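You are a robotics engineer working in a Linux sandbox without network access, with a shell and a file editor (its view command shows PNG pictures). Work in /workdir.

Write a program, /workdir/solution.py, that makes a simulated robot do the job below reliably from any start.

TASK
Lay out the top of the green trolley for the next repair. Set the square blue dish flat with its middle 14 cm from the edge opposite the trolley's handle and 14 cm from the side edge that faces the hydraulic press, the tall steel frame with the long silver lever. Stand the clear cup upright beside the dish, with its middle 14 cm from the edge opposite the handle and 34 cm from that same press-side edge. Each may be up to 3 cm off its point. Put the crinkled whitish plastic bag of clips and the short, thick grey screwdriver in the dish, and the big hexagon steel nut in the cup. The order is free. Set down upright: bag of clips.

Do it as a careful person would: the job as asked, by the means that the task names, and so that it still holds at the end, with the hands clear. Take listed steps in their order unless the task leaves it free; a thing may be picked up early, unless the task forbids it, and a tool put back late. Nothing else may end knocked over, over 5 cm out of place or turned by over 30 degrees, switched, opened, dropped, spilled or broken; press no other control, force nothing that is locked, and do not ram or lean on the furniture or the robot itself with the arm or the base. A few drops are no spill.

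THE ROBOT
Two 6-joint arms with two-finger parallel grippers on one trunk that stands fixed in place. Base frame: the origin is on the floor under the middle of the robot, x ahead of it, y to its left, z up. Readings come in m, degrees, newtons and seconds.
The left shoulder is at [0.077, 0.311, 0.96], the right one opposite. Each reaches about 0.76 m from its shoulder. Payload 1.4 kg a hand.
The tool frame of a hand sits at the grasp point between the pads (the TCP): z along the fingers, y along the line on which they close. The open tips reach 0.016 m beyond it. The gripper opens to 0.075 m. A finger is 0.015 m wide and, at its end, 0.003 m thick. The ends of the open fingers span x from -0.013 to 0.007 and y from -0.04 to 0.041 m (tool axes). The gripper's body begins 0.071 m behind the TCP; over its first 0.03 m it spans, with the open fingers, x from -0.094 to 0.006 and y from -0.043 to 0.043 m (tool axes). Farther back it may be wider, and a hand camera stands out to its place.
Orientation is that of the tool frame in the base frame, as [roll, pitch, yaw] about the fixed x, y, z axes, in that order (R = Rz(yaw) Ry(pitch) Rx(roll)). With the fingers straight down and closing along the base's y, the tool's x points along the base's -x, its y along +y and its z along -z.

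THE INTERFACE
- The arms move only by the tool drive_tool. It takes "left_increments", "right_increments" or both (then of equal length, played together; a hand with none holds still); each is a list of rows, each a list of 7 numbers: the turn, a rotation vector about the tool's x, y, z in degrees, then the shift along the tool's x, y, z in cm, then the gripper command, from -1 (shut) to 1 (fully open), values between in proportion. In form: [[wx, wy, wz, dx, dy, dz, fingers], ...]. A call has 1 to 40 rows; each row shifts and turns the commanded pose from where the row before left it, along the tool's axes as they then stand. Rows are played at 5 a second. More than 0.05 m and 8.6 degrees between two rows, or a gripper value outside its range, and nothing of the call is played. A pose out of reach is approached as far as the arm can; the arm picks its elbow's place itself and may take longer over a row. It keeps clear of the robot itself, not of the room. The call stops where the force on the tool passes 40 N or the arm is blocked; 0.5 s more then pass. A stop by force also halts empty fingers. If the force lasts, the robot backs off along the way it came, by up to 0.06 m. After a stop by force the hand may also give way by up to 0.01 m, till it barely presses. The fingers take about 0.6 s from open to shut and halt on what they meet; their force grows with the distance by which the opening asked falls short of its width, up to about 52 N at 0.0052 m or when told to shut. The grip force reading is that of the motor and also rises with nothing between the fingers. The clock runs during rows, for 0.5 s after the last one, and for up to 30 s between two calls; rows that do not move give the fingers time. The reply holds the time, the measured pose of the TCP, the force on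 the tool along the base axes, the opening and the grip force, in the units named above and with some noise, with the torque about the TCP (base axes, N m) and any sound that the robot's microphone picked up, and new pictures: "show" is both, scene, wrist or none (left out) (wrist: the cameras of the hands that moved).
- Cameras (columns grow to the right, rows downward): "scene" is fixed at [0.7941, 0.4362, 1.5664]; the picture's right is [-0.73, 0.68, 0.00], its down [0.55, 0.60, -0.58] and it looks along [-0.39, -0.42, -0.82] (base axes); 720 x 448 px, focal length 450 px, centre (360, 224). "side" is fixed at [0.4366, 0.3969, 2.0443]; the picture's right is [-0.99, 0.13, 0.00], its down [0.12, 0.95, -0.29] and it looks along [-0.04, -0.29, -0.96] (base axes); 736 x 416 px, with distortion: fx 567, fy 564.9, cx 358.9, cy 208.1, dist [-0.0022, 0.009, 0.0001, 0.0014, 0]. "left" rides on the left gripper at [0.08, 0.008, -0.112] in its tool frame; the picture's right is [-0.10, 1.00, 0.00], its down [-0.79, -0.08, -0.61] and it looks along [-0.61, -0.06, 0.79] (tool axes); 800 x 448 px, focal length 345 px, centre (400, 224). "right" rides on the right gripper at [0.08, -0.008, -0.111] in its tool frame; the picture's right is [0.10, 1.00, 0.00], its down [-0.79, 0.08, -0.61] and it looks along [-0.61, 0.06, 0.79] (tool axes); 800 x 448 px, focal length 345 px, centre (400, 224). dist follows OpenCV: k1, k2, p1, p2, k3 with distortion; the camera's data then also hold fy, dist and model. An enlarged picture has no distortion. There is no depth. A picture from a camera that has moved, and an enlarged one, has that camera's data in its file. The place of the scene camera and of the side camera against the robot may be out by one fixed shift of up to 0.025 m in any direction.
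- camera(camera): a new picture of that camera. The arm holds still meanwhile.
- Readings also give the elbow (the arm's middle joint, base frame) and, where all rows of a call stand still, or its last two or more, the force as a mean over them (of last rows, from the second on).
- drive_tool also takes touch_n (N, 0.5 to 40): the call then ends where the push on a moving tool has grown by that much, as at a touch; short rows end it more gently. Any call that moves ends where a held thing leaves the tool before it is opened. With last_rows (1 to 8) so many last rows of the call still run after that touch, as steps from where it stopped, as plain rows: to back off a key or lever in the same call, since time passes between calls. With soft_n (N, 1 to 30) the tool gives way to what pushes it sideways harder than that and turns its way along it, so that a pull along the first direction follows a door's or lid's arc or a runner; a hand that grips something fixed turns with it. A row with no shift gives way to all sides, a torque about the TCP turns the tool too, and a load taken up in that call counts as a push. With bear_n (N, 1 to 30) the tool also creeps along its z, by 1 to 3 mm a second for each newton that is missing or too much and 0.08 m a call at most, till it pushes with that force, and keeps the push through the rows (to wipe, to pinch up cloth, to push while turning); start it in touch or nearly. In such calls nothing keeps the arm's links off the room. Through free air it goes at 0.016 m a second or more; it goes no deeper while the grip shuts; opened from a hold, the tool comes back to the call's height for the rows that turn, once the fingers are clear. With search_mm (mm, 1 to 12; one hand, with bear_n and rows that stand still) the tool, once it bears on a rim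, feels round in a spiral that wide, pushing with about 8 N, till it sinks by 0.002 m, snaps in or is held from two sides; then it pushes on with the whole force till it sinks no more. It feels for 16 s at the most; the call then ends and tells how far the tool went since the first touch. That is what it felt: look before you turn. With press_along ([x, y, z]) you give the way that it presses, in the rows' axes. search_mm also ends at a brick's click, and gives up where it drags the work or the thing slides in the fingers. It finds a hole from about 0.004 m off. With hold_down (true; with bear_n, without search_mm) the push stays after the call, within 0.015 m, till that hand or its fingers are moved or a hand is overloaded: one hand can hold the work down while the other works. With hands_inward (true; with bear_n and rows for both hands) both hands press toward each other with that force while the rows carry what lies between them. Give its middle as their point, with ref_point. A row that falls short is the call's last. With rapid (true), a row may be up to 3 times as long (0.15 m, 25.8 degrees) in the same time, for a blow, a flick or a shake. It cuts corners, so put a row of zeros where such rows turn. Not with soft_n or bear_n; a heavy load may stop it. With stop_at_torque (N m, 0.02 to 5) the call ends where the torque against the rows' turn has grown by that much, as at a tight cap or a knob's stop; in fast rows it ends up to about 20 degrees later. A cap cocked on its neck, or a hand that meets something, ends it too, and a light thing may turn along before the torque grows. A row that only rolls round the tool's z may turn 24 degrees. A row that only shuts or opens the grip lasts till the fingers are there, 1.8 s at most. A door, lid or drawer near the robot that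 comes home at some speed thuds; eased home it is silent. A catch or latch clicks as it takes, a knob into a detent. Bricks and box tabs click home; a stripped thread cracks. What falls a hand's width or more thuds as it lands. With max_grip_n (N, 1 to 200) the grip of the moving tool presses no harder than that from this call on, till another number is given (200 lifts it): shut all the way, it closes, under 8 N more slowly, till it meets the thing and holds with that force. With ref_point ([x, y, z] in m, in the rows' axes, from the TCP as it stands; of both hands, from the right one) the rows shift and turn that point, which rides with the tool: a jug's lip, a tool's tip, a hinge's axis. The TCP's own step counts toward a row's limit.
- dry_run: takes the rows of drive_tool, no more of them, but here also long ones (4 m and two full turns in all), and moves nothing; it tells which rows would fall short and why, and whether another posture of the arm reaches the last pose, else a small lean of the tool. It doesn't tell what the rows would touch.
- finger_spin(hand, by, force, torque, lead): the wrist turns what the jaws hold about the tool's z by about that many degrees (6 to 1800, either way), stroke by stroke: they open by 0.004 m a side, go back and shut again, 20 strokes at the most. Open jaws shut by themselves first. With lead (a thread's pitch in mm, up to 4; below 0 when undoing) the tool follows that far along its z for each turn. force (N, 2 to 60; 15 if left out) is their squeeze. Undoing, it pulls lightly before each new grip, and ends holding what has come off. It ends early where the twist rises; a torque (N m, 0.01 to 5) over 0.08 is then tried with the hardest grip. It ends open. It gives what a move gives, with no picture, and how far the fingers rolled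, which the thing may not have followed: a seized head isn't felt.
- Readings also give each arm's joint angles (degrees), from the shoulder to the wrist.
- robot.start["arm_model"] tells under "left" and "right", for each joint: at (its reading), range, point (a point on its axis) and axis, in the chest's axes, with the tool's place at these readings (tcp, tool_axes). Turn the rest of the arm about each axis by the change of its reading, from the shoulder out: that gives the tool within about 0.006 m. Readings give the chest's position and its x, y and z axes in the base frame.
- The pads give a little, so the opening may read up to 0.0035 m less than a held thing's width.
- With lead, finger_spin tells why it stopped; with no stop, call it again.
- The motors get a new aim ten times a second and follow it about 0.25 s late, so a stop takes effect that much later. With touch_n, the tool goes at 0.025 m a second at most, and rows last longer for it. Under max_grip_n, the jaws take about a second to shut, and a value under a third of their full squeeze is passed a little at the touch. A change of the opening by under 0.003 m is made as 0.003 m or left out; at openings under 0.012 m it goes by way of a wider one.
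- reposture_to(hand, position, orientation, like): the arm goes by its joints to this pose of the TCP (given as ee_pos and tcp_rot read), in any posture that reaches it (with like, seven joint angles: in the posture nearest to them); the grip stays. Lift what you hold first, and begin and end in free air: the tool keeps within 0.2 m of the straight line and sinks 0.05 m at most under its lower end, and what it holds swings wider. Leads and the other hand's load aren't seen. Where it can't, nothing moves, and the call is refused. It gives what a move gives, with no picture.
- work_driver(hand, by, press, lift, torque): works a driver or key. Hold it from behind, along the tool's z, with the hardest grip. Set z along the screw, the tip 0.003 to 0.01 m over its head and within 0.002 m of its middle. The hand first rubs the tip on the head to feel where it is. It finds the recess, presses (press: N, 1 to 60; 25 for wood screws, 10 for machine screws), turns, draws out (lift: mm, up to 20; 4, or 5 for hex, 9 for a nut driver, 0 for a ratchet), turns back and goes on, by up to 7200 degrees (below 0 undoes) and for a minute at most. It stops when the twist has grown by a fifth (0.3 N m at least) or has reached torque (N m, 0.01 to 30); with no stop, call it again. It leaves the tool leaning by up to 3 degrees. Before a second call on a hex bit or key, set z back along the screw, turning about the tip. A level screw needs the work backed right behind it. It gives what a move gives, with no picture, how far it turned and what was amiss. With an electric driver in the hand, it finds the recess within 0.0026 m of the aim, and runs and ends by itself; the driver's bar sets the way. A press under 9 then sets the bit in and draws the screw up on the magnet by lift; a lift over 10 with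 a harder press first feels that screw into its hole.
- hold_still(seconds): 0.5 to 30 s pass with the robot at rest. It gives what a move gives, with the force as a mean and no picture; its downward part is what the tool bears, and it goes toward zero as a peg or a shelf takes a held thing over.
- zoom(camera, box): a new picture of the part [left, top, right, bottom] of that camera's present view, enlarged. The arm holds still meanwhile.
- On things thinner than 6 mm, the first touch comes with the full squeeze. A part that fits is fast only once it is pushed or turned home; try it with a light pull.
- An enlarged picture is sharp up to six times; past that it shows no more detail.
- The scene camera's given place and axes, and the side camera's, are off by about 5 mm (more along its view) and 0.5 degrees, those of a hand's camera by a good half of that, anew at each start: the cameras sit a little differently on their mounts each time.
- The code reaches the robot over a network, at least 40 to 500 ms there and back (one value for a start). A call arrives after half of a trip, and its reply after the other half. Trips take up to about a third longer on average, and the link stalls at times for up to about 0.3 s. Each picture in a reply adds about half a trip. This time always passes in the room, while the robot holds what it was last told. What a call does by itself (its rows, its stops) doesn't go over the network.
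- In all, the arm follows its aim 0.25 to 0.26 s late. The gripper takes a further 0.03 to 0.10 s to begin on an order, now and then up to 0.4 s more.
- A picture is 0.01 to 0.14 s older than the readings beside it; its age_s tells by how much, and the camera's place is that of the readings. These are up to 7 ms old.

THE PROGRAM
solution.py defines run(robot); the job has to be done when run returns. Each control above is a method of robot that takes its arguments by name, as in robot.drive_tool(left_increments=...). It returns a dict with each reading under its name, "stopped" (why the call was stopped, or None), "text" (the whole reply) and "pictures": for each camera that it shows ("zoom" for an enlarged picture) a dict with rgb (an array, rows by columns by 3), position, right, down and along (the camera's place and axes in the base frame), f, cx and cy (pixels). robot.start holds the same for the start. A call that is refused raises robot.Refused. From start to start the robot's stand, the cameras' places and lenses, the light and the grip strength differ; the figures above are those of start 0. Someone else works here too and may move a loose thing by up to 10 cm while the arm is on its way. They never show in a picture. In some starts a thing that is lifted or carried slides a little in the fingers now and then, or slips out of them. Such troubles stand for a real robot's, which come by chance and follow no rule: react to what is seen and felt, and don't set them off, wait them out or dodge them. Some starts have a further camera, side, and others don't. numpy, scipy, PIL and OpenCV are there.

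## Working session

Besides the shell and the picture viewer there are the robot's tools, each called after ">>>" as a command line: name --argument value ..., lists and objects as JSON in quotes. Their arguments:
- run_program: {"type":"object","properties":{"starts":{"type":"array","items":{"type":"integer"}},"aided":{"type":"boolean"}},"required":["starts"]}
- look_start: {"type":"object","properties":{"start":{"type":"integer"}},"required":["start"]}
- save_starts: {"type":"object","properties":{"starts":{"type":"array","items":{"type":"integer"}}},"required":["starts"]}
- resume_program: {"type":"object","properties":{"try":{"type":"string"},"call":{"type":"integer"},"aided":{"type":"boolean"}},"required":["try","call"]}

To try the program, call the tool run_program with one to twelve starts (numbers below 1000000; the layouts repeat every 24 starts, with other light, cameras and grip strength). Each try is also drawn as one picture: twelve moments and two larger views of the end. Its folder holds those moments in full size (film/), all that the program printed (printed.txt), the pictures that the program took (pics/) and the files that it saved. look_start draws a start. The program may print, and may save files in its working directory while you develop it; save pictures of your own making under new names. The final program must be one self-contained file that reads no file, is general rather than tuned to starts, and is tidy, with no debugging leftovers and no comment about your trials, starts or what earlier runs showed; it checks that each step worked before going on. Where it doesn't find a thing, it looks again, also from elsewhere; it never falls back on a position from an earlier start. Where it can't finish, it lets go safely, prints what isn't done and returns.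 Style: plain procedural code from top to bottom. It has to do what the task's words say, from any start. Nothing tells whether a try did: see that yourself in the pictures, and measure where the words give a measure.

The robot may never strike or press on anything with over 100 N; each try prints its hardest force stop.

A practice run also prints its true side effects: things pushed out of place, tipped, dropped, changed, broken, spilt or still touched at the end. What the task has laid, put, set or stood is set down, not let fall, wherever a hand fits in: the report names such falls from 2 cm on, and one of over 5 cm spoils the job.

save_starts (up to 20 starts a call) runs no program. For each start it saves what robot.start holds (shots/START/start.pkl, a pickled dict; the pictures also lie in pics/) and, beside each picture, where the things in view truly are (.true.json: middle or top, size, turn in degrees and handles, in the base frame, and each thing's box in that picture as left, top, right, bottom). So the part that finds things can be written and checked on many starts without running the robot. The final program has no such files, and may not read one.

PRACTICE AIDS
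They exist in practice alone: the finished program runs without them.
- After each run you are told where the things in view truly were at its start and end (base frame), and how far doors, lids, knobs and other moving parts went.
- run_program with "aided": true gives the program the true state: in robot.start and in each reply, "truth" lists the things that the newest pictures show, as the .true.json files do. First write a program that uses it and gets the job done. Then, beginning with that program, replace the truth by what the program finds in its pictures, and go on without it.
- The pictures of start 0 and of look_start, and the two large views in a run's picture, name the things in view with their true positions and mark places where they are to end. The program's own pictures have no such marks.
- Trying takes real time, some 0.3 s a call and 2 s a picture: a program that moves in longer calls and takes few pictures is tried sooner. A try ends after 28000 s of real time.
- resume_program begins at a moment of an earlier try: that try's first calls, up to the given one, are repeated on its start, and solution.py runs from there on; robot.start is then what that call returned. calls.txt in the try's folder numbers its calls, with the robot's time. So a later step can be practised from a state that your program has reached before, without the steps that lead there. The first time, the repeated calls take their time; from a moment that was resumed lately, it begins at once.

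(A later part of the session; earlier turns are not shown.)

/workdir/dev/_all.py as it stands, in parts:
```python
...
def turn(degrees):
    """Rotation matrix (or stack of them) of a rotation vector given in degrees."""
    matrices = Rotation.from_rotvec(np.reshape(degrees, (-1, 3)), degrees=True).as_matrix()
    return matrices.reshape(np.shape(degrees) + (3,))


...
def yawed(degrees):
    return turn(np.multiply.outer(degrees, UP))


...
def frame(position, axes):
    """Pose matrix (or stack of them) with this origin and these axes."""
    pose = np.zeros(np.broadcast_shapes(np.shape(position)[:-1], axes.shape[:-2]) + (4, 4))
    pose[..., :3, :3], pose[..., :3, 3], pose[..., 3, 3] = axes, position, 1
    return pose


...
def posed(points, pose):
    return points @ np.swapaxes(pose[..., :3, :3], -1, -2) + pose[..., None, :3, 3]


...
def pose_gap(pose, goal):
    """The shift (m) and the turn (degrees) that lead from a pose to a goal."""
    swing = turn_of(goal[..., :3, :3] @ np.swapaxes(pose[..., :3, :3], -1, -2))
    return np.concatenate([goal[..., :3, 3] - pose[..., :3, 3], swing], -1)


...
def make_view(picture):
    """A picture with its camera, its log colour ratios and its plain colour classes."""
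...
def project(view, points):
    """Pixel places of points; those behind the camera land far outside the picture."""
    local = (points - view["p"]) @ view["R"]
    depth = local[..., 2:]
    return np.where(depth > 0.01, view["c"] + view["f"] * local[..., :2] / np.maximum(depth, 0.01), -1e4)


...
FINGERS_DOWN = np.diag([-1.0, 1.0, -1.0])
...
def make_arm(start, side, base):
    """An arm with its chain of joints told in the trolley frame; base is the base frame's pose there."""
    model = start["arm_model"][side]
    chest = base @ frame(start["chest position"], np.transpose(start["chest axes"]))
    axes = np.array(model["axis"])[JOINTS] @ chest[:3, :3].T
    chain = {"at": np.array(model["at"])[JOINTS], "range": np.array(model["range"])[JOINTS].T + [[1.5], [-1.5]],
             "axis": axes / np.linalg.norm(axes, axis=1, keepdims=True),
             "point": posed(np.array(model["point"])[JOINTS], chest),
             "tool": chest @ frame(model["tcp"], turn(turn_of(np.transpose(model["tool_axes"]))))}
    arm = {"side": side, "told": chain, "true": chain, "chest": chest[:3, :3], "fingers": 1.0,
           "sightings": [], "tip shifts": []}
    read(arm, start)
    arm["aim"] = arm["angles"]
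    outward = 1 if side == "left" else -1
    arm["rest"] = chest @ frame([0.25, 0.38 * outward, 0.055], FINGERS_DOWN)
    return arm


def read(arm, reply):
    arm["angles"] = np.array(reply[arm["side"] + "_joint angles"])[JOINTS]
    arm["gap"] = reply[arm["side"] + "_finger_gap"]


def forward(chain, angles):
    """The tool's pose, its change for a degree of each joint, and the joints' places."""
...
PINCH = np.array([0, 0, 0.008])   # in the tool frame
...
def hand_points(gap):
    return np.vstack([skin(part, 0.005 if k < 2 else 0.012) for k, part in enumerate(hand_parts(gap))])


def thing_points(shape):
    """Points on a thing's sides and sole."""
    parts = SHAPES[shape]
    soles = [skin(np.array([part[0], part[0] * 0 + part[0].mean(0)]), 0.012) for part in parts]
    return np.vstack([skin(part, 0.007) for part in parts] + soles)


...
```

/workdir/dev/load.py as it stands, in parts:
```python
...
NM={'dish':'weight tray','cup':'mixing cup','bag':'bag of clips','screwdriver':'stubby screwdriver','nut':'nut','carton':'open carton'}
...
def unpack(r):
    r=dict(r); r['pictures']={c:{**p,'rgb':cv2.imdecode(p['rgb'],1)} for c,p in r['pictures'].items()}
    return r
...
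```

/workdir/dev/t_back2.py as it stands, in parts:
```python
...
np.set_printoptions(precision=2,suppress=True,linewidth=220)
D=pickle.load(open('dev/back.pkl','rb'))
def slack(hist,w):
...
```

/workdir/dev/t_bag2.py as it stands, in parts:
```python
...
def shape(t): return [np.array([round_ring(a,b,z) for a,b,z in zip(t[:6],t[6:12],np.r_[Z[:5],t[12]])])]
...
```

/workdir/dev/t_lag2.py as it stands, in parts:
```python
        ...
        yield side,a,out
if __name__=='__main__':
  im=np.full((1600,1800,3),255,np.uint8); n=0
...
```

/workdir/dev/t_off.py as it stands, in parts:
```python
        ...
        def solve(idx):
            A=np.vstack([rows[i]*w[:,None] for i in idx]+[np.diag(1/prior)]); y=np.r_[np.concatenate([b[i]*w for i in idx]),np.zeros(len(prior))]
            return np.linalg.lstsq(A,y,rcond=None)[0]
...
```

```bash
cd /workdir && cat >> dev/t_back2.py <<'EOF'
        if key==('007_start0','right') and mode=='back+sag':
            for (i,h,cam,m,f,g),rr in zip(d['rec'],r):
                T=cam@np.linalg.inv(d['tip']); print('   ',i,m,T[:3,3],d['hist'][h].round(),rr.round(1), (pose_gap(forward(d['told'],d['hist'][h])[0],T)*np.repeat([1000,1],3)).round(1))
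EOF
python3 dev/t_back2.py | grep '^   '; python3 - <<'EOF'
exec(open('/workdir/dev/load.py').read())
L=pickle.load(open('/workdir/runs/007_start0/log.pkl','rb')); s=L[0][2]
a=make_arm(s,'right',np.eye(4))
for i,(n,k,r) in enumerate(L):
    if k.get('show') and 'right_increments' in k:
        read(a,r); T=forward(a['told'],a['angles'])[0]
        M=frame(r['right_ee_pos'],Rotation.from_euler('xyz',r['right_tcp_rot'],degrees=True).as_matrix())
        print(i,(pose_gap(T,M)*np.repeat([1000,1],3)).round(1),r['right_joint angles'],r['chest position'])
EOF
```

```text
    4 270 [-0.2  -0.18  0.29] [30. 14. 80. 85. 90. 30.] [-1.3  1.9 -2.1 -0.4  0.1 -0.3] [-3.   3.9 -3.  -5.2  1.2  1.3]
    72 111 [-0.11 -0.22  0.18] [ 19.  12. 106.  40.  91.  15.] [-0.1  1.7  0.2  0.3 -0.1 -0.1] [-5.8  5.3 -7.3 -4.4  2.4 -0. ]
    76 95 [-0.1  -0.22  0.07] [ 19.  23. 120.  14.  92.  16.] [ 0.7 -0.4  1.   0.3 -0.2 -0.1] [-4.6  4.  -6.6 -4.4  2.3  0.1]
    84 73 [-0.11 -0.21  0.02] [ 20.  31. 123.   3.  92.  16.] [ 0.2 -0.3  1.5  0.2 -0.2  0.2] [-4.6  3.6 -6.1 -4.5  2.3  0.1]
    90 70 [-0.11  0.08  0.06] [ 53.  63.  49.  53. 104.  53.] [ 0.8 -4.8  0.6 -0.2 -0.6  0. ] [  3.6  -7.6 -12.5  -6.5  -0.5   0.5]
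    101 97 [-0.26 -0.42  0.29] [-22.  -5. 101.  81.  88. -21.] [ 0.4 -0.1 -0.8  1.3 -0.3 -0.3] [-8.9 17.8 -0.1 -0.7  3.6  1.2]
    105 41 [-0.   -0.04  0.17] [33. 63. 25. 68. 93. 19.] [-13.8   0.9  -3.7   0.2   0.2   0.1] [-17.2   1.6 -19.5  -5.6   2.4   0.1]
    109 22 [ 0.02 -0.03  0.13] [33. 69. 22. 63. 93. 18.] [-15.6  -0.2  -3.7   0.4  -0.2   0.3] [-21.2   3.  -21.8  -5.4   2.2   0.3]
    117 20 [ 0.02 -0.03  0.09] [33. 75. 19. 61. 93. 18.] [-16.7  -0.9  -3.5   0.2   0.    0.2] [-22.3   1.  -21.7  -5.6   2.4   0.2]
    125 30 [-0.1  -0.04  0.1 ] [42. 34. 94. 28. 97. 27.] [ 3.2  1.8 -0.9 -0.8 -0.1 -0.5] [  2.6   0.  -12.9  -6.7   1.   -0.5]
    134 71 [-0.26 -0.42  0.29] [-21.  -7. 104.  80.  89. -19.] [ 0.3  0.3 -0.1  1.3 -0.1 -0.4] [-8.5 17.7  0.2 -0.8  3.6  1.1]
    138 122 [-0.17 -0.15  0.19] [ 34.   5. 114.  38.  88.   3.] [-0.6  1.6 -1.8 -0.3  0.1 -0.1] [-2.1  0.9 -9.3 -5.3  1.2 -0. ]
    142 73 [-0.18 -0.14  0.06] [ 36.  19. 129.   9.  86.  -2.] [-0.1 -2.  -1.4 -0.3  0.1  0.1] [-0.6 -2.2 -9.1 -5.3  1.1  0.1]
    149 66 [-0.18 -0.14  0.03] [ 37.  25. 131.   1.  92.  18.] [-0.1 -2.7 -0.9 -0.2  0.1  0.1] [-0.1 -2.6 -8.4 -5.4  1.   0.2]
    154 116 [-0.1  -0.08  0.2 ] [ 36.  27.  83.  49.  80. -21.] [-0.2  1.1  0.3 -0.3 -0.1 -0.1] [-2.6  2.5 -9.6 -5.4  1.1  0.2]
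    166 122 [-0.11 -0.08  0.08] [ 36.  34. 100.  24.  79. -21.] [ 0.1  0.2  1.2 -0.1 -0.   0.1] [-2.1  0.4 -8.9 -5.3  1.2  0.5]
    168 122 [-0.1  -0.08  0.07] [ 36.  35.  99.  24.  79. -21.] [-0.2 -0.3  0.7 -0.1 -0.   0. ] [-1.5 -1.3 -9.7 -5.4  1.3  0.2]
    170 117 [-0.1  -0.07  0.07] [ 37.  35.  99.  23.  79. -21.] [-0.3 -0.1  0.6 -0.1 -0.   0. ] [ -1.2  -1.7 -10.1  -5.4   1.2   0.1]
    172 117 [-0.1  -0.07  0.07] [ 37.  35. 100.  22.  79. -21.] [ 0.2 -0.   0.8 -0.2 -0.1  0.1] [-0.9 -1.6 -9.9 -5.4  1.2  0.1]
    174 115 [-0.1  -0.07  0.07] [ 36.  35. 100.  22.  79. -21.] [ 0.1 -0.1  0.8 -0.2 -0.   0.1] [-1.4 -1.  -9.8 -5.5  1.2  0.2]
    176 115 [-0.1  -0.07  0.07] [ 36.  36. 100.  22.  79. -21.] [ 0.3 -0.3  1.3 -0.2 -0.1  0.1] [-1.1 -1.1 -9.3 -5.5  1.1  0.2]
    178 113 [-0.1  -0.07  0.07] [ 36.  36. 100.  21.  79. -21.] [ 0.9 -0.4  2.  -0.2 -0.2  0. ] [-1.5 -0.1 -8.8 -5.4  1.1  0.4]
    180 114 [-0.1  -0.07  0.07] [ 36.  36. 100.  20.  79. -21.] [ 0.7  0.2  3.3  0.1 -0.1  0. ] [-1.6 -0.4 -8.8 -5.3  1.2  0.2]
    186 75 [-0.26 -0.42  0.28] [-22.  -6. 104.  79.  87. -20.] [ 0.4  0.2 -1.4  1.5 -0.1 -0.4] [-8.7 17.8 -1.1 -0.6  3.7  1.2]
4 [-0.2  0.  -0.1 -0.1 -0.  -0. ] [29.8, 14.1, 0.0, 80.2, 85.2, 89.5, 29.7] [-0.0, 0.0, 0.9601]
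72 [-0.2 -0.5 -0.1  0.   0.  -0.1] [18.8, 11.9, 0.0, 106.3, 39.5, 91.3, 15.4] [-0.0, 0.0, 0.9601]
76 [ 0.1  0.4  0.1  0.  -0.   0. ] [19.2, 23.1, 0.0, 120.0, 14.4, 92.4, 15.9] [-0.0, 0.0, 0.9601]
84 [ 0.1 -0.1 -0.  -0.1 -0.  -0. ] [19.6, 31.4, 0.0, 123.0, 3.0, 92.0, 15.8] [-0.0, 0.0, 0.9601]
90 [ 0.  -0.5 -0.7 -0.1  0.1  0.1] [53.0, 63.2, 0.0, 48.8, 52.9, 103.6, 53.0] [-0.0, 0.0, 0.9601]
101 [-0.3  0.2  0.1 -0.  -0.   0.1] [-21.7, -5.0, 0.0, 101.3, 81.3, 88.2, -20.7] [-0.0, 0.0, 0.9601]
105 [-0.   0.  -0.3 -0.   0.  -0.1] [33.1, 63.0, 0.0, 25.1, 68.2, 93.3, 18.9] [-0.0, 0.0, 0.9601]
109 [ 0.2 -0.4  0.3 -0.  -0.  -0. ] [32.8, 68.7, 0.0, 21.8, 63.2, 93.2, 18.3] [-0.0, 0.0, 0.9601]
117 [-0.3 -0.1 -0.6 -0.1  0.1 -0.1] [32.7, 74.9, 0.0, 19.2, 60.8, 93.2, 18.0] [-0.0, 0.0, 0.9601]
125 [ 0.8  0.1  0.  -0.  -0.1 -0.1] [41.9, 34.3, 0.0, 94.1, 27.8, 97.0, 27.1] [-0.0, 0.0, 0.9601]
134 [ 0.3  0.1 -0.3  0.1 -0.1 -0. ] [-20.7, -6.9, 0.0, 103.6, 80.0, 88.8, -19.2] [-0.0, 0.0, 0.9601]
138 [-0.3  0.  -0.5  0.   0.1 -0. ] [34.3, 5.0, 0.0, 113.6, 38.0, 88.0, 2.9] [-0.0, 0.0, 0.9601]
142 [-0.5 -0.1 -0.5 -0.   0.   0.1] [36.2, 19.0, 0.0, 128.8, 8.9, 85.7, -2.3] [-0.0, 0.0, 0.9601]
149 [-0.5  0.2 -0.   0.   0.1  0. ] [37.3, 24.8, 0.0, 130.7, 1.2, 91.8, 17.6] [-0.0, 0.0, 0.9601]
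154 [-0.1  0.4 -0.2  0.1  0.   0.1] [36.3, 26.9, 0.0, 82.9, 48.9, 80.2, -21.4] [-0.0, 0.0, 0.9601]
166 [ 0.   0.2 -0.1  0.  -0.   0. ] [36.0, 34.4, 0.0, 99.7, 24.2, 78.7, -21.1] [-0.0, 0.0, 0.9601]
168 [-0.5 -0.1 -0.7 -0.1  0.   0. ] [36.2, 35.2, 0.0, 99.3, 23.6, 79.1, -20.7] [-0.0, 0.0, 0.9601]
170 [-0.3 -0.  -0.2 -0.   0.   0. ] [36.6, 35.2, 0.0, 99.2, 23.1, 79.1, -20.7] [-0.0, 0.0, 0.9601]
172 [ 0.5 -0.3 -0.   0.   0.  -0.1] [36.6, 35.2, 0.0, 100.1, 22.3, 79.0, -20.8] [-0.0, 0.0, 0.9601]
174 [-0.5  0.  -0.6 -0.   0.1  0.1] [36.5, 35.3, 0.0, 100.1, 21.7, 79.0, -20.8] [-0.0, 0.0, 0.9601]
176 [-0.  -0.3 -0.4 -0.  -0.1  0. ] [36.5, 36.0, 0.0, 99.6, 21.5, 78.8, -20.7] [-0.0, 0.0, 0.9601]
178 [-0.2  0.  -0.3  0.  -0.   0. ] [36.3, 36.0, 0.0, 99.8, 21.2, 78.6, -20.7] [-0.0001, 0.0, 0.9601]
180 [-0.2 -0.2 -0.7 -0.   0.1 -0.1] [36.4, 35.7, 0.0, 100.5, 20.1, 78.8, -20.7] [-0.0001, 0.0, 0.9601]
186 [ 0.2  0.1 -0.2  0.  -0.   0.1] [-21.9, -6.5, 0.0, 104.1, 79.0, 87.4, -20.1] [-0.0, 0.0, 0.9601]
```

```bash
cd /workdir && cat > dev/t_back3.py <<'EOF'
exec(open('dev/load.py').read())
np.set_printoptions(precision=1,suppress=True,linewidth=220)
D=pickle.load(open('dev/back.pkl','rb'))
def slack(hist,w):
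    s=np.zeros(6); out=[s]
    for a,b in zip(hist,hist[1:]):
        s=np.clip(s+(b-a)/w,-1,1); out.append(s)
    return np.array(out)
def links(chain,angles):
    link=np.eye(4); out=[link]
    for k,(axis,point) in enumerate(zip(chain['axis'],chain['point'])):
        sw=turn((angles[k]-chain['at'][k])*axis); link=link@frame(point-sw@point,sw); out.append(link)
    return out
def feats(d,h):
    q=d['hist'][h]; tool,rates,pts=forward(d['told'],q); Ls=links(d['told'],q); F={}
    F['shift']=np.eye(6)[:,:3]*0.015
    F['off']=rates*2.5
    F['tool']=np.kron(np.eye(2),tool[:3,:3])*np.repeat([0.003,1],3)
    F['sag']=rates*(rates[2]/0.007)
    F['back']=rates*slack(d['hist'],0.15)[h]*0.2
    F['gain']=rates*(q-d['told']['at'])/60
    F['sin']=np.hstack([rates*np.sin(np.radians(q)*k+p) for k in (2,) for p in (0,np.pi/2)])
    F['tilt']=np.hstack([np.vstack([np.radians(np.cross(L[:3,:3].T,tool[:3,3]-p)).T,L[:3,:3]]) for L,p in zip(Ls,pts)])
    F['base']=F['tilt'][:,:3]
    F['len']=np.hstack([np.vstack([L[:3,:3],np.zeros((3,3))]) for L in Ls[1:]])*0.002
    return F,tool
noise=np.repeat([0.001,0.2],3)
if __name__=='__main__':
 print(D['007_start0','right']['told'])
 for use in (dict(),dict(sag=1),dict(sag=1,back=1),dict(sag=1,base=1),dict(sag=1,gain=1),dict(sag=1,sin=1),dict(sag=1,tilt=0.5),dict(sag=1,len=1),dict(sag=2,tilt=1,gain=2,sin=1,back=1,len=1)):
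  use={'shift':1,'off':1,'tool':1,**use}; line=[]
  for key,d in D.items():
    if len(d['rec'])<10: continue
    A=[];Y=[];pred=[]
    for i,h,cam,m,f,g in d['rec']:
        F,tool=feats(d,h); a=np.hstack([F[k]*w for k,w in use.items()])/noise[:,None]; y=pose_gap(tool,cam@np.linalg.inv(d['tip']))/noise
        if A:
            pred.append(np.linalg.norm(((y-a@x)-(Y[-1]-A[-1]@x))[:3]))
        A.append(a);Y.append(y); M=np.vstack(A); x=np.linalg.solve(M.T@M+np.eye(M.shape[1]),M.T@np.concatenate(Y))
    r=(np.concatenate(Y)-M@x).reshape(-1,6)
    line.append('fit %.1f pred %.1f/%.0f'%(np.sqrt((r**2).mean()),np.sqrt(np.mean(np.square(pred))),max(pred)))
  print(' | '.join(line),list(use.items())[3:])
EOF
python3 dev/t_back3.py
```

```text
{'at': array([29.9, 14.1, 80.2, 85.2, 89.5, 29.7]), 'range': array([[-146.5,  -86.5,    3.5,  -86.5,    3.5, -116.5],
       [ 171.5,  116.5,  173.5,   86.5,  176.5,  116.5]]), 'axis': array([[ 0. ,  0. ,  1. ],
       [-0.5,  0.9,  0. ],
       [-0.5,  0.9,  0. ],
       [-0.5,  0.9,  0. ],
       [-0.9, -0.5, -0. ],
       [ 0. ,  0. , -1. ]]), 'point': array([[-0.4, -0.3,  0.2],
       [-0.4, -0.3,  0.2],
       [-0.4, -0.3,  0.5],
       [-0.2, -0.2,  0.5],
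       [-0.1, -0.2,  0.5],
       [-0.2, -0.2,  0.4]]), 'tool': array([[-1. , -0. ,  0. , -0.2],
       [-0. ,  1. ,  0. , -0.2],
       [-0. ,  0. , -1. ,  0.3],
       [ 0. ,  0. ,  0. ,  1. ]])}
fit 0.7 pred 1.7/3 | fit 1.1 pred 3.2/7 | fit 2.8 pred 7.4/17 | fit 1.3 pred 5.6/17 | fit 1.7 pred 4.3/11 []
fit 0.7 pred 1.7/3 | fit 1.0 pred 3.2/7 | fit 2.4 pred 7.1/17 | fit 1.0 pred 5.2/17 | fit 1.1 pred 3.3/11 [('sag', 1)]
fit 0.4 pred 1.6/3 | fit 0.8 pred 3.0/7 | fit 2.3 pred 7.3/17 | fit 0.9 pred 5.1/17 | fit 1.0 pred 3.4/11 [('sag', 1), ('back', 1)]
fit 0.6 pred 1.7/3 | fit 0.8 pred 2.6/4 | fit 2.0 pred 6.8/17 | fit 0.8 pred 5.3/18 | fit 0.7 pred 2.8/10 [('sag', 1), ('base', 1)]
fit 0.5 pred 1.6/3 | fit 0.9 pred 4.0/10 | fit 2.1 pred 6.9/15 | fit 0.9 pred 5.2/17 | fit 0.9 pred 3.2/11 [('sag', 1), ('gain', 1)]
fit 0.5 pred 1.7/3 | fit 0.7 pred 4.4/11 | fit 1.8 pred 7.5/19 | fit 0.8 pred 5.8/16 | fit 0.6 pred 3.5/11 [('sag', 1), ('sin', 1)]
fit 0.5 pred 1.8/3 | fit 0.7 pred 2.7/4 | fit 1.8 pred 6.8/16 | fit 0.7 pred 5.1/17 | fit 0.6 pred 2.8/11 [('sag', 1), ('tilt', 0.5)]
fit 0.7 pred 1.8/4 | fit 0.9 pred 3.2/7 | fit 2.0 pred 6.0/15 | fit 0.8 pred 5.1/18 | fit 0.9 pred 2.9/10 [('sag', 1), ('len', 1)]
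fit 0.3 pred 1.8/5 | fit 0.4 pred 3.3/6 | fit 0.8 pred 4.9/15 | fit 0.5 pred 5.8/20 | fit 0.3 pred 3.0/10 [('sag', 2), ('tilt', 1), ('gain', 2), ('sin', 1), ('back', 1), ('len', 1)]
```

```bash
cd /workdir && cat > dev/t_back4.py <<'EOF'
exec(open('dev/t_back3.py').read().split("if __name__")[0])
np.set_printoptions(precision=3,suppress=True,linewidth=220)
for key in (('007_start2','left'),('007_start2','right'),('007_start0','left')):
    d=D[key]; print(key)
    for i,h,cam,m,f,g in d['rec']:
        T=cam@np.linalg.inv(d['tip']); q=d['hist'][h]; e=pose_gap(forward(d['told'],q)[0],T); Rz=yawed(q[0])
        print('   ',i,m,T[:3,3],q.round(), (e[:3]@Rz*1000).round(1),(e[3:]@Rz).round(1),g)
EOF
python3 dev/t_back4.py; grep -v '!!' runs/007_start2/trace.txt | cut -c1-170 | head -60
```

```text
('007_start2', 'left')
    3 244 [-0.238  0.455  0.288] [-28.   6.  91.  83.  91. -28.] [-31.1  18.6  -1.5] [-0.1  0.4  0.9] 0.0751
    9 214 [-0.02   0.134  0.191] [ 24.  50.  47.  79.  81. -66.] [-2.8 40.2 -1.1] [ 1.3 -0.4  1.2] 0.0751
    13 162 [-0.014  0.136  0.062] [ 23.  54.  68.  53.  80. -68.] [-5.1 38.5 -0.1] [ 1.3 -0.2  0.9] 0.0304
    21 122 [-0.014  0.139  0.025] [ 23.  58.  70.  47.  80. -67.] [-3.7 39.7  0.2] [ 1.3 -0.2  1. ] 0.0304
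    26 117 [-0.103  0.133  0.038] [ 29.  40. 101.  32.  81. -62.] [ 1.3 40.3 -0.6] [ 1.2 -0.5  1. ] 0.0
    37 181 [-0.247  0.362  0.292] [-11.  -3.  99.  84.  90. -12.] [-24.6  26.8   1. ] [0.8 0.1 0.8] 0.0745
    156 103 [-0.113  0.212  0.189] [ 17.  13. 105.  44.  95.  16.] [-8.3 37.7  0. ] [ 0.6 -0.3  1.2] 0.0745
    160 71 [-0.112  0.207  0.063] [ 18.  26. 121.  15.  96.  17.] [-6.9 38.8  1.2] [ 0.7 -0.2  1.4] 0.0295
    165 92 [-0.111  0.207  0.023] [ 18.  32. 123.   6.  95.  17.] [-5.  38.1 -0.1] [ 0.5 -0.4  1.1] 0.0295
    170 175 [-0.113  0.227  0.034] [ 16.  30. 123.  10.  96.  13.] [-8.8 37.3 -0.1] [ 0.9 -0.2  1. ] 0.0029
    182 101 [-0.246  0.36   0.294] [-11.  -3.  99.  83.  89. -12.] [-25.7  24.3   1.2] [0.9 0.2 0.9] 0.0751
    186 27 [-0.072 -0.126  0.194] [ 55.  68.  15.  69. 121.  48.] [20.8 35.5 -4.5] [-0.2 -1.   0.8] 0.0751
    190 32 [-0.068 -0.135  0.14 ] [ 55.  74.  16.  65. 122.  50.] [21.8 33.6 -4.4] [ 0.  -1.1  0.9] 0.0751
    198 34 [-0.07  -0.134  0.067] [ 56.  69.  43.  43. 122.  49.] [23.2 32.9 -3.7] [-0.1 -1.1  1. ] 0.0751
    203 103 [-0.119  0.171  0.111] [ 28.  10. 135.  -1. 106.  22.] [-0.1 39.4 -1.1] [ 0.3 -0.1  0.8] 0.0481
    212 126 [-0.247  0.361  0.29 ] [-11.  -3. 100.  83.  90. -11.] [-24.6  28.   -0.1] [0.6 0.2 0.8] 0.0749
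('007_start2', 'right')
    4 279 [-0.227 -0.15   0.289] [26.  7. 89. 84. 90. 26.] [-1.2 39.5 -1.8] [-0.1 -0.3 -1.3] 0.0751
    41 170 [-0.087  0.115  0.174] [ 46.  66.  21.  76.  77. -42.] [ 9.9 35.4 -3.9] [-0.7  0.4 -1.6] 0.0751
    45 172 [-0.077  0.131  0.061] [ 47.  80.  18.  67.  75. -43.] [10.5 33.2 -3.5] [-0.9  0.2 -1.5] 0.0302
    53 158 [-0.083  0.13   0.021] [ 47.  79.  29.  58.  75. -42.] [ 9.4 33.6 -3.6] [-0.9  0.4 -1.3] 0.0302
    57 122 [-0.247 -0.393  0.292] [-23.   1.  95.  84.  90. -25.] [-31.4  24.8  -0.8] [ 0.6 -0.7 -1.2] 0.0745
    61 148 [-0.09   0.125  0.171] [ 47.  62.  28.  70.  77. -42.] [ 9.9 35.2 -5.3] [-0.6  0.3 -1.5] 0.0745
    65 178 [-0.084  0.131  0.057] [ 47.  78.  23.  65.  76. -42.] [ 9.7 36.7 -4.1] [-0.9  0.3 -1.2] 0.0299
    73 165 [-0.076  0.131  0.025] [ 47.  79.  28.  58.  75. -42.] [ 8.9 33.  -4.2] [-0.7  0.5 -1.4] 0.0299
    77 123 [-0.24  -0.399  0.286] [-24.   4.  94.  84.  90. -26.] [-31.7  24.4  -0.7] [ 0.6 -0.8 -1.3] 0.0751
    81 155 [-0.084  0.121  0.172] [ 47.  65.  23.  73.  76. -43.] [ 9.5 35.7 -4.6] [-0.6  0.2 -1.6] 0.0751
    85 173 [-0.083  0.133  0.055] [ 47.  80.  20.  66.  74. -44.] [ 9.9 32.9 -3.9] [-0.8  0.4 -1.6] 0.0295
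    92 157 [-0.079  0.133  0.021] [ 47.  79.  29.  57.  75. -42.] [ 9.  33.4 -5.1] [-0.7  0.6 -1.3] 0.0295
    96 118 [-0.24  -0.402  0.288] [-24.   4.  93.  84.  90. -26.] [-32.2  24.2  -0.8] [ 0.6 -0.7 -1.2] 0.0751
    100 143 [-0.084  0.122  0.181] [ 47.  63.  25.  71.  76. -42.] [ 9.3 35.2 -5. ] [-0.6  0.3 -1.6] 0.0751
    104 171 [-0.083  0.136  0.058] [ 47.  80.  18.  67.  75. -43.] [11.1 33.  -3.1] [-0.9  0.3 -1.6] 0.0304
    112 156 [-0.083  0.13   0.021] [ 47.  79.  28.  58.  75. -43.] [ 9.4 33.7 -3.6] [-0.9  0.4 -1.3] 0.0304
    116 129 [-0.248 -0.398  0.29 ] [-25.   1.  95.  84.  88. -27.] [-32.3  23.2  -0.5] [ 0.5 -0.6 -1.3] 0.0751
    120 117 [-0.091  0.127  0.192] [ 48.  61.  26.  71.  77. -42.] [ 9.6 35.8 -4.9] [-0.4  0.  -1.5] 0.0751
    124 167 [-0.078  0.137  0.065] [ 47.  80.  17.  67.  75. -43.] [10.1 36.  -3.3] [-0.8  0.3 -1.3] 0.0301
    132 159 [-0.081  0.13   0.023] [ 47.  78.  30.  57.  75. -42.] [ 9.1 35.3 -3.9] [-0.8  0.4 -1.2] 0.0301
    152 67 [-0.245 -0.399  0.292] [-25.   2.  94.  84.  89. -26.] [-32.3  23.4  -1.2] [ 0.7 -0.6 -1.4] 0.0745
    216 119 [-0.107 -0.219  0.193] [ 11.  12. 105.  44.  93.   6.] [-12.1  36.2  -0.2] [ 0.6 -0.2 -1.3] 0.0745
    220 93 [-0.101 -0.213  0.078] [ 12.  23. 120.  17.  92.   6.] [-10.8  36.2   0.5] [ 0.4 -0.3 -1.4] 0.0574
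    227 74 [-0.103 -0.214  0.024] [ 12.  32. 123.   6.  93.   6.] [-10.9  36.5   0.8] [ 0.5 -0.2 -1.3] 0.0574
    232 96 [-0.128  0.066  0.067] [ 49.  50.  75.  43. 105.  46.] [11.9 31.9 -4. ] [ 0.   0.  -1.2] 0.0412
    242 113 [-0.246 -0.391  0.293] [-24.   1.  94.  84.  89. -25.] [-32.   24.8  -0.9] [ 0.6 -0.7 -1.3] 0.0751
('007_start0', 'left')
    3 210 [-0.256  0.428  0.288] [-33.   5.  92.  83.  90. -33.] [-14.5   6.3  -1.5] [ 0.6  1.4 -1.7] 0.0749
    9 204 [-0.015  0.131  0.194] [ 18.  46.  54.  78.  80. -70.] [-2.7 13.4 -0.9] [ 2.  -1.5 -1.5] 0.0749
    13 170 [-0.01   0.134  0.061] [ 17.  52.  74.  51.  78. -72.] [-3.2 11.3 -0.2] [ 2.  -1.4 -1.7] 0.0308
    18 133 [-0.014  0.138  0.022] [ 17.  55.  77.  45.  78. -71.] [-1.9 12.1 -0.4] [ 1.9 -1.3 -1.6] 0.0308
    23 63 [-0.209  0.13   0.035] [ 30.  24. 131.  22.  78. -58.] [ 4.  12.7 -1.3] [ 1.3 -2.  -1.6] 0.0028
    36 76 [-0.26   0.332  0.29 ] [-17.  -4. 101.  84.  88. -15.] [-10.6  13.    1.8] [ 1.9  0.8 -2.3] 0.0745
    40 50 [-0.071 -0.133  0.187] [ 49.  65.  20.  75. 112.  50.] [ 7.1 14.  -2.2] [ 0.1 -2.9 -1. ] 0.0745
    44 53 [-0.071 -0.134  0.131] [ 49.  60.  43.  58. 111.  49.] [ 5.1 13.7 -3.4] [ 0.2 -3.1 -1.3] 0.0745
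    50 43 [-0.07  -0.132  0.062] [ 49.  62.  54.  44. 111.  50.] [ 5.2 13.  -1.9] [ 0.3 -3.  -1.3] 0.0745
    57 96 [-0.109  0.179  0.12 ] [ 15.  10. 129.  12.  96.  15.] [-1.9 14.1  0. ] [ 2.4 -1.1 -0.8] 0.0473
    68 96 [-0.262  0.332  0.291] [-17.  -4. 101.  84.  88. -15.] [-12.1  10.9  -0. ] [ 1.7  0.7 -2. ] 0.0749
[2]   hand view l (244, 0.99) [-20.7  31.9  -2.1] [0.1 0.4 0.9] 0
[2]   hand view r (278, 0.96) [-5.1 14.1 -0.4] [ 0.  -0.3 -1.4] 1
[3]   hand view l (244, 0.99) [-0.   0.   0.1] [ 0. -0. -0.] 0
[4]   hand view r (279, 0.96) [-0.3  0.4 -0. ] [ 0.  -0.   0.1] 2
[6] locate 4 dis[0,0]28/20/68/72 car[0,1]13/38/26/39 cup[0,0]67/63/114/121 nut[0,1]0/129/129/119 bag[0,2]18/82/66/48 scr[1,0]0/73/73/72 
[6] PLAN dish [ 0.085  0.135  0.    -0.118] left pick [-0.012  0.137  0.024] [-90. -10.] put [-0.202  0.127  0.024] [-90. -10.] via [-0.107  0.132  0.036]
[7] drive r t16 [-0.246 -0.398  0.29 ] [0. 0. 0.] err [-1.5 -1.5 -0.1] [-0.4  0.6 -0.2] F [0.2, 0.3, -0.3] gap 0.0751 
[8] drive l t22 [-0.012  0.137  0.19 ] [-90. -10.  -0.] err [-1.5 -1.2  0.1] [ 0. -0.  0.] F [-7.6, 4.1, -1.6] gap 0.0751 
[9]   hand view l (213, 0.98) [-6.4 -2.3  0.5] [1.  0.1 0.3] 1
[11] locate 3 dis[-1,0]40/24/77 car[0,5]0/48/35 cup[0,1]60/58/127 nut[-1,1]0/128/74 bag[0,2]23/65/49 scr[0,0]0/76/73 
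[12] drive l t27 [-0.013  0.136  0.06 ] [-90. -10.   0.] err [0.3 0.7 0.7] [-0.1 -0.3 -0.1] F [0.9, -0.4, 1.7] gap 0.0304 
[13]   hand view l (162, 0.99) [-1.2 -1.6  1.3] [-0.   0.1 -0.4] 2
[15] locate 3 dis[-1,0]34/24/73 car[-1,5]8/47/34 cup[0,0]2/103/129 nut[-1,2]0/127/72 bag[1,2]1/66/48 scr[0,0]0/75/73 
[16] drive l t32 [-0.013  0.137  0.052] [-90. -10.   0.] err [-2.4  1.7 -2.9] [-0.1  0.3  0.2] F [-6.3, 2.4, 1.4] gap 0.0304 
[17] drive l t33 [-0.013  0.137  0.052] [-90. -10.   0.] err [-3.8  0.3 -3.5] [ 0.3  0.7 -0. ] F [-5.4, 3.0, 0.3] gap 0.0304 
[18] drive l t34 [-0.013  0.137  0.052] [-90. -10.   0.] err [2.1 0.5 0.2] [-0.  -0.2 -0. ] F [-0.3, 0.0, -1.0] gap 0.0304 
[19] drive l t35 [-0.013  0.137  0.052] [-90. -10.   0.] err [-0.9 -0.1 -2.7] [0.  0.1 0.1] F [9.8, -2.3, -2.2] gap 0.0304 
[20] drive l t37 [-0.013  0.137  0.024] [-90. -10.   0.] err [-1.6  0.3 -0.2] [ 0.1  0.1 -0. ] F [-3.1, 1.8, 1.8] gap 0.0304 
[21]   hand view l (122, 1.0) [0.8 2.  0.5] [-0.   0.   0.1] 3
[21] locate 1 dis[-1,0]23 
[22] drive l t39 [-0.013  0.137  0.024] [-90. -10.   0.] err [ 0.5  0.3 -0.5] [-0.2 -0.2 -0.1] F [-5.2, 2.8, 1.9] gap 0.0304 
[23] fingers 0 {'max_grip_n': 40} -> 0.0029 35.5 [-0.013  0.137  0.024]
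[24] drive l t43 [-0.012  0.137  0.036] [-90. -10.   0.] err [-3.2 -0.4 -8.9] [ 0.1  0.6 -0.1] F [0.5, 0.7, -4.5] gap 0.0029 
[25] drive l t45 [-0.202  0.127  0.036] [-90. -10.   0.] err [98.2  5.5  1.9] [ 0.3 -1.  -0.3] F [-0.7, 0.1, -0.8] gap 0.0 STOPPED
[26]      truth dish [0.018 0.134 0.012] yaw 0.0 tilt 0 foot 0.000
[26]   hand view l (117, 0.97) [ 0.6  0.7 -0.5] [ 0.1 -0.1  0. ] 3
[28] locate 3 car[0,4]18/45/36 cup[0,0]10/105/129 nut[-1,1]0/127/74 bag[1,2]0/65/49 scr[0,0]0/75/73 
[29] drive l t52 [-0.202  0.127  0.036] [-90. -10.   0.] err [-0.1 -0.1 -0.3] [ 0.1  0.1 -0.2] F [5.5, -2.7, -3.0] gap 0.0 
[30] drive l t53 [-0.202  0.127  0.017] [-90. -10.   0.] err [-1.1  1.1 -0.6] [0.3 0.1 0.2] F [-2.0, 1.2, 2.3] gap 0.0 
[31] drive l t55 [-0.202  0.127  0.011] [-90. -10.   0.] err [-0.7  1.2  3.9] [0.2 0.1 0.2] F [-3.2, 0.4, 6.8] gap 0.0 
[32] drive l t56 [-0.202  0.127  0.005] [-90. -10.   0.] err [-0.4  1.   9.6] [0.2 0.1 0.2] F [-1.9, 0.5, 13.8] gap 0.0 
[33] fingers 0.02 {} -> 0.02 0.1 [-0.2    0.128  0.016]
[34] drive l t60 [-0.2    0.128  0.051] [-90. -10.   1.] err [-1.1 -1.7 -0.6] [-0.6  0.7 -0.8] F [-0.3, -0.1, -2.1] gap 0.02 
[35] drive l t62 [-0.2    0.128  0.2  ] [-90. -10.   1.] err [0.5 0.2 1.7] [-0.   0.   0.2] F [3.7, -3.1, -1.0] gap 0.02 
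[36] drive l t68 [-0.246  0.362  0.29 ] [0. 0. 0.] err [-0.7  0.8 -0.5] [0.  0.4 0.2] F [-2.9, -1.0, -3.0] gap 0.0745 
[37]   hand view l (181, 0.96) [-0.  -1.2  3.1] [ 0.6 -0.4 -0.3] 3
[39] locate 3 dis[0,0]41/65/72 car[0,5]13/47/35 cup[0,0]78/112/126 nut[0,3]63/126/70 bag[0,2]41/66/48 scr[0,0]0/76/74 MOVED ['dish']
[39] PLAN dish [0.018 0.134 0.    0.202] right pick [-0.079  0.131  0.024] [ 90. -20.] put [-0.202  0.123  0.024] [ 90. -20.] via [-0.141  0.127  0.036]
[40] drive r t78 [-0.079  0.131  0.19 ] [ 90. -20.   0.] err [-10.7 -13.9 -15. ] [ 2.  -1.9 -0.8] F [-6.4, -5.6, -0.2] gap 0.0751 
[41]   hand view r (177, 0.96) [ 2.  -2.5 -2.8] [-1.2 -0.6 -0.4] 2
[43] locate 3 dis[-1,1]30/39/74 car[0,5]0/35/36 cup[0,0]0/0/131 nut[-1,1]0/0/74 bag[2,2]0/0/51 scr[-2,0]0/0/76 
[44] drive r t84 [-0.08   0.132  0.06 ] [ 90. -20.   0.] err [ 1.1 -0.2  0.2] [-0.2 -0.3  0.2] F [-5.1, -4.0, 1.0] gap 0.0302 
[45]   hand view r (172, 0.97) [ 1.9 -1.2  0.6] [ 0.2 -0.2 -0. ] 3
[47] locate 3 dis[-1,1]23/38/70 car[0,5]0/48/36 cup[0,0]0/82/129 nut?[-1,1]0/0/74 bag[1,2]0/24/51 scr[0,0]0/36/74 
[48] drive r t88 [-0.08   0.132  0.052] [ 90. -20.   0.] err [ 0.5 -0.4 -4.9] [-0.   0.1  0.1] F [0.1, -0.4, -0.5] gap 0.0302 
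[49] drive r t89 [-0.08   0.132  0.052] [ 90. -20.   0.] err [0.2 0.8 8.7] [ 0.2  0.  -0.4] F [-1.4, -2.1, 0.6] gap 0.0302 
[50] drive r t90 [-0.08   0.132  0.052] [ 90. -20.   0.] err [ -4.2  -4.3 -11.6] [-1.   1.1 -0.1] F [6.7, 6.0, -1.4] gap 0.0302 
[51] drive r t92 [-0.08   0.132  0.052] [ 90. -20.   0.] err [-0.6 -0.1  2.7] [-0.1 -0.2  0.3] F [1.7, 1.0, 0.5] gap 0.0302 
[52] drive r t94 [-0.08   0.132  0.024] [ 90. -20.   0.] err [-1.8 -2.  -2.6] [-0.4  0.4 -0.2] F [-5.1, -5.3, 2.8] gap 0.0302 
[53]   hand view r (158, 0.96) [-1.2 -0.7 -0.1] [-0.1  0.1  0.2] 3
[53] locate 1 dis[-1,15]16 MOVED ['dish']
[54] drive r t97 [-0.083  0.13   0.056] [ 90. -19.   1.] err [ -4.1  -4.  -11.7] [-0.9  1.   0. ] F [-2.1, -1.7, 0.4] gap 0.0302 
[55] drive r t100 [-0.083  0.13   0.2  ] [ 90. -19.   1.] err [-14.5 -18.4 -19.9] [ 1.6 -1.4 -0.8] F [1.5, 1.2, -1.5] gap 0.0302 
[56] drive r t105 [-0.246 -0.398  0.29 ] [0. 0. 0.] err [-1.1  0.7  0.9] [-0.9  1.   0.5] F [-4.0, 3.6, -4.6] gap 0.0745 
[57]   hand view r (122, 0.97) [-0.1  4.6  0.6] [ 1.2 -1.3  0.1] 4
[59] locate 3 dis[0,1]44/65/70 car[0,1]8/27/42 cup[0,0]29/111/129 nut[-1,1]125/128/66 bag[0,2]44/65/49 scr[0,0]42/72/74 MOVED ['dish']
[59] PLAN dish [0.018 0.135 0.    0.259] right pick [-0.079  0.132  0.024] [ 90. -20.] put [-0.202  0.123  0.024] [ 90. -20.] via [-0.141  0.127  0.036]
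[60] drive r t116 [-0.079  0.132  0.19 ] [ 90. -20.   0.] err [-11.7  -7.9 -16.6] [ 4.  -2.9 -0.1] F [10.5, 9.5, 0.8] gap 0.0745 
[61]   hand view r (155, 0.97) [ 0.7  1.1 -3. ] [-1.4 -0.9 -0.6] 4
[63] locate 3 dis[-1,1]28/36/75 car[0,5]0/37/36 cup[0,0]0/0/131 nut[-1,2]0/0/71 bag[1,2]0/0/51 scr[-2,0]0/0/76 
```

```bash
cd /workdir && python3 - <<'EOF'
exec(open('/workdir/dev/load.py').read())
L=pickle.load(open('/workdir/runs/007_start0/log.pkl','rb'))
for i in (0,144,len(L)-1):
    for t in L[i][2].get('truth',[]):
        if t['name'] in ('nut',): print(i,{k:v for k,v in t.items() if k not in('box',)})
# deepest
for gap in (0.033,0.038):
  pts=hand_points(gap)
  for lean in (10,20,25,30,35,40):
    axes=turn([0,-lean,0])@FINGERS_DOWN; hold=frame(np.array([0,0,0.025])-axes@PINCH,axes)
    P=np.vstack([posed(pts,hold),thing_points('nut')]); best=[]
    for dx in np.arange(-0.02,0.021,0.002):
        for z in np.arange(0.1,0,-0.001):
            Q=P+[dx,0,z]; ins=Q[:,2]<0.102
            r=np.hypot(Q[ins,0],Q[ins,1]); 
            if ins.any() and (r>0.034+0.06*Q[ins,2]-0.003).any(): break
        best.append((round(z,3),round(dx,3)))
    print(gap,lean,min(best),best[10])
ims=[]
for i in (138,142,149,len(L)-3,len(L)-2,len(L)-1):
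    r=unpack(L[i][2]); 
    for c,p in r['pictures'].items():
        v=make_view(p); t=[t for t in r['truth'] if t['name']=='nut']
        print(i,c,p['rgb'].shape,t and t[0].keys())
EOF
cat shots/0/pics/*side.true.json | python3 -c "
import json,sys
d=json.load(sys.stdin)
d=d if isinstance(d,list) else d.get('things',d)
for t in d:
    if t['name'] in ('nut','mixing cup','bag of clips','stubby screwdriver'): print(t)"
```

```text
0 {'name': 'nut', 'centre': [0.34, -0.1, 0.738], 'size': [0.033, 0.029, 0.027], 'yaw': 0.0, 'tilt': 0, 'foot_top_z': [0.725, 0.752]}
144 {'name': 'nut', 'centre': [0.34, -0.1, 0.738], 'size': [0.033, 0.029, 0.027], 'yaw': 0.0, 'tilt': 0, 'foot_top_z': [0.725, 0.752]}
188 {'name': 'nut', 'centre': [0.423, -0.029, 0.742], 'size': [0.033, 0.029, 0.027], 'yaw': 29.0, 'tilt': 0, 'foot_top_z': [0.729, 0.756]}
0.033 10 (np.float64(0.041), np.float64(-0.006)) (np.float64(0.049), np.float64(-0.0))
0.033 20 (np.float64(0.04), np.float64(0.002)) (np.float64(0.043), np.float64(-0.0))
0.033 25 (np.float64(0.041), np.float64(0.006)) (np.float64(0.047), np.float64(-0.0))
0.033 30 (np.float64(0.044), np.float64(0.008)) (np.float64(0.05), np.float64(-0.0))
0.033 35 (np.float64(0.045), np.float64(0.014)) (np.float64(0.054), np.float64(-0.0))
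0.033 40 (np.float64(0.058), np.float64(-0.0)) (np.float64(0.058), np.float64(-0.0))
0.038 10 (np.float64(0.045), np.float64(-0.006)) (np.float64(0.053), np.float64(-0.0))
0.038 20 (np.float64(0.046), np.float64(-0.0)) (np.float64(0.046), np.float64(-0.0))
0.038 25 (np.float64(0.044), np.float64(0.006)) (np.float64(0.05), np.float64(-0.0))
0.038 30 (np.float64(0.046), np.float64(0.01)) (np.float64(0.054), np.float64(-0.0))
0.038 35 (np.float64(0.049), np.float64(0.012)) (np.float64(0.057), np.float64(-0.0))
0.038 40 (np.float64(0.058), np.float64(0.004)) (np.float64(0.059), np.float64(-0.0))
138 right (448, 800, 3) dict_keys(['name', 'centre', 'size', 'yaw', 'tilt', 'foot_top_z'])
142 right (448, 800, 3) dict_keys(['name', 'centre', 'size', 'yaw', 'tilt', 'foot_top_z'])
149 right (448, 800, 3) dict_keys(['name', 'centre', 'size', 'yaw', 'tilt', 'foot_top_z'])
186 right (448, 800, 3) dict_keys(['name', 'centre', 'size', 'yaw', 'tilt', 'foot_top_z'])
187 zoom (416, 736, 3) dict_keys(['name', 'centre', 'size', 'yaw', 'tilt', 'foot_top_z'])
188 zoom (448, 720, 3) dict_keys(['name', 'centre', 'size', 'yaw', 'tilt', 'foot_top_z'])
{'name': 'bag of clips', 'centre': [0.449, -0.101, 0.778], 'size': [0.051, 0.136, 0.105], 'yaw': 90.0, 'tilt': 0, 'foot_top_z': [0.725, 0.83], 'box': [303, 149, 359, 180]}
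{'name': 'mixing cup', 'centre': [0.55, -0.03, 0.775], 'size': [0.084, 0.082, 0.1], 'yaw': 0.0, 'tilt': 0, 'foot_top_z': [0.725, 0.825], 'box': [271, 171, 309, 216]}
{'name': 'nut', 'centre': [0.34, -0.1, 0.738], 'size': [0.033, 0.029, 0.027], 'yaw': 0.0, 'tilt': 0, 'foot_top_z': [0.725, 0.752], 'box': [369, 155, 382, 172]}
{'name': 'stubby screwdriver', 'centre': [0.432, -0.178, 0.743], 'size': [0.145, 0.042, 0.036], 'yaw': 4.0, 'tilt': 0, 'foot_top_z': [0.725, 0.761], 'box': [306, 126, 364, 147]}
```

```bash
cd /workdir && cat > dev/crops.py <<'EOF'
exec(open('/workdir/dev/load.py').read())
# crops.py run name half idx... : crops round a thing's true place
def crop(r,c,name,half=0.04,size=260):
    p=r['pictures'][c]; v=make_view(p); t=[t for t in r['truth'] if t['name']==NM[name]]
    if not t: return np.zeros((size,size,3),np.uint8)
    u=project(v,np.array(t[0]['centre'])); s=half*v['f']/np.linalg.norm(v['p']-t[0]['centre'])*1.5
    M=np.array([[size/2/s,0,size/2-u[0]*size/2/s],[0,size/2/s,size/2-u[1]*size/2/s]])
    return cv2.warpAffine(np.ascontiguousarray(p['rgb'][...,::-1]),M,(size,size),flags=cv2.INTER_CUBIC)
def sheet(ims,n=6):
    ims=ims+[ims[0]*0]*(-len(ims)%n)
    return np.vstack([np.hstack(ims[i:i+n]) for i in range(0,len(ims),n)])
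if __name__=='__main__':
    L=pickle.load(open(f'/workdir/runs/{sys.argv[1]}/log.pkl','rb')); ims=[]
    for i in map(int,sys.argv[4:]):
        r=unpack(L[i][2])
        for c in r['pictures']:
            im=crop(r,c,sys.argv[2],float(sys.argv[3])); cv2.putText(im,str(i),(3,15),0,0.5,(255,0,255)); ims.append(im)
    cv2.imwrite('/workdir/dev/m1.png',sheet(ims))
EOF
python3 dev/crops.py 007_start0 nut 0.04 4 5 6 138 142 149 154 170 186 187 188
```

```text
(no output)
```

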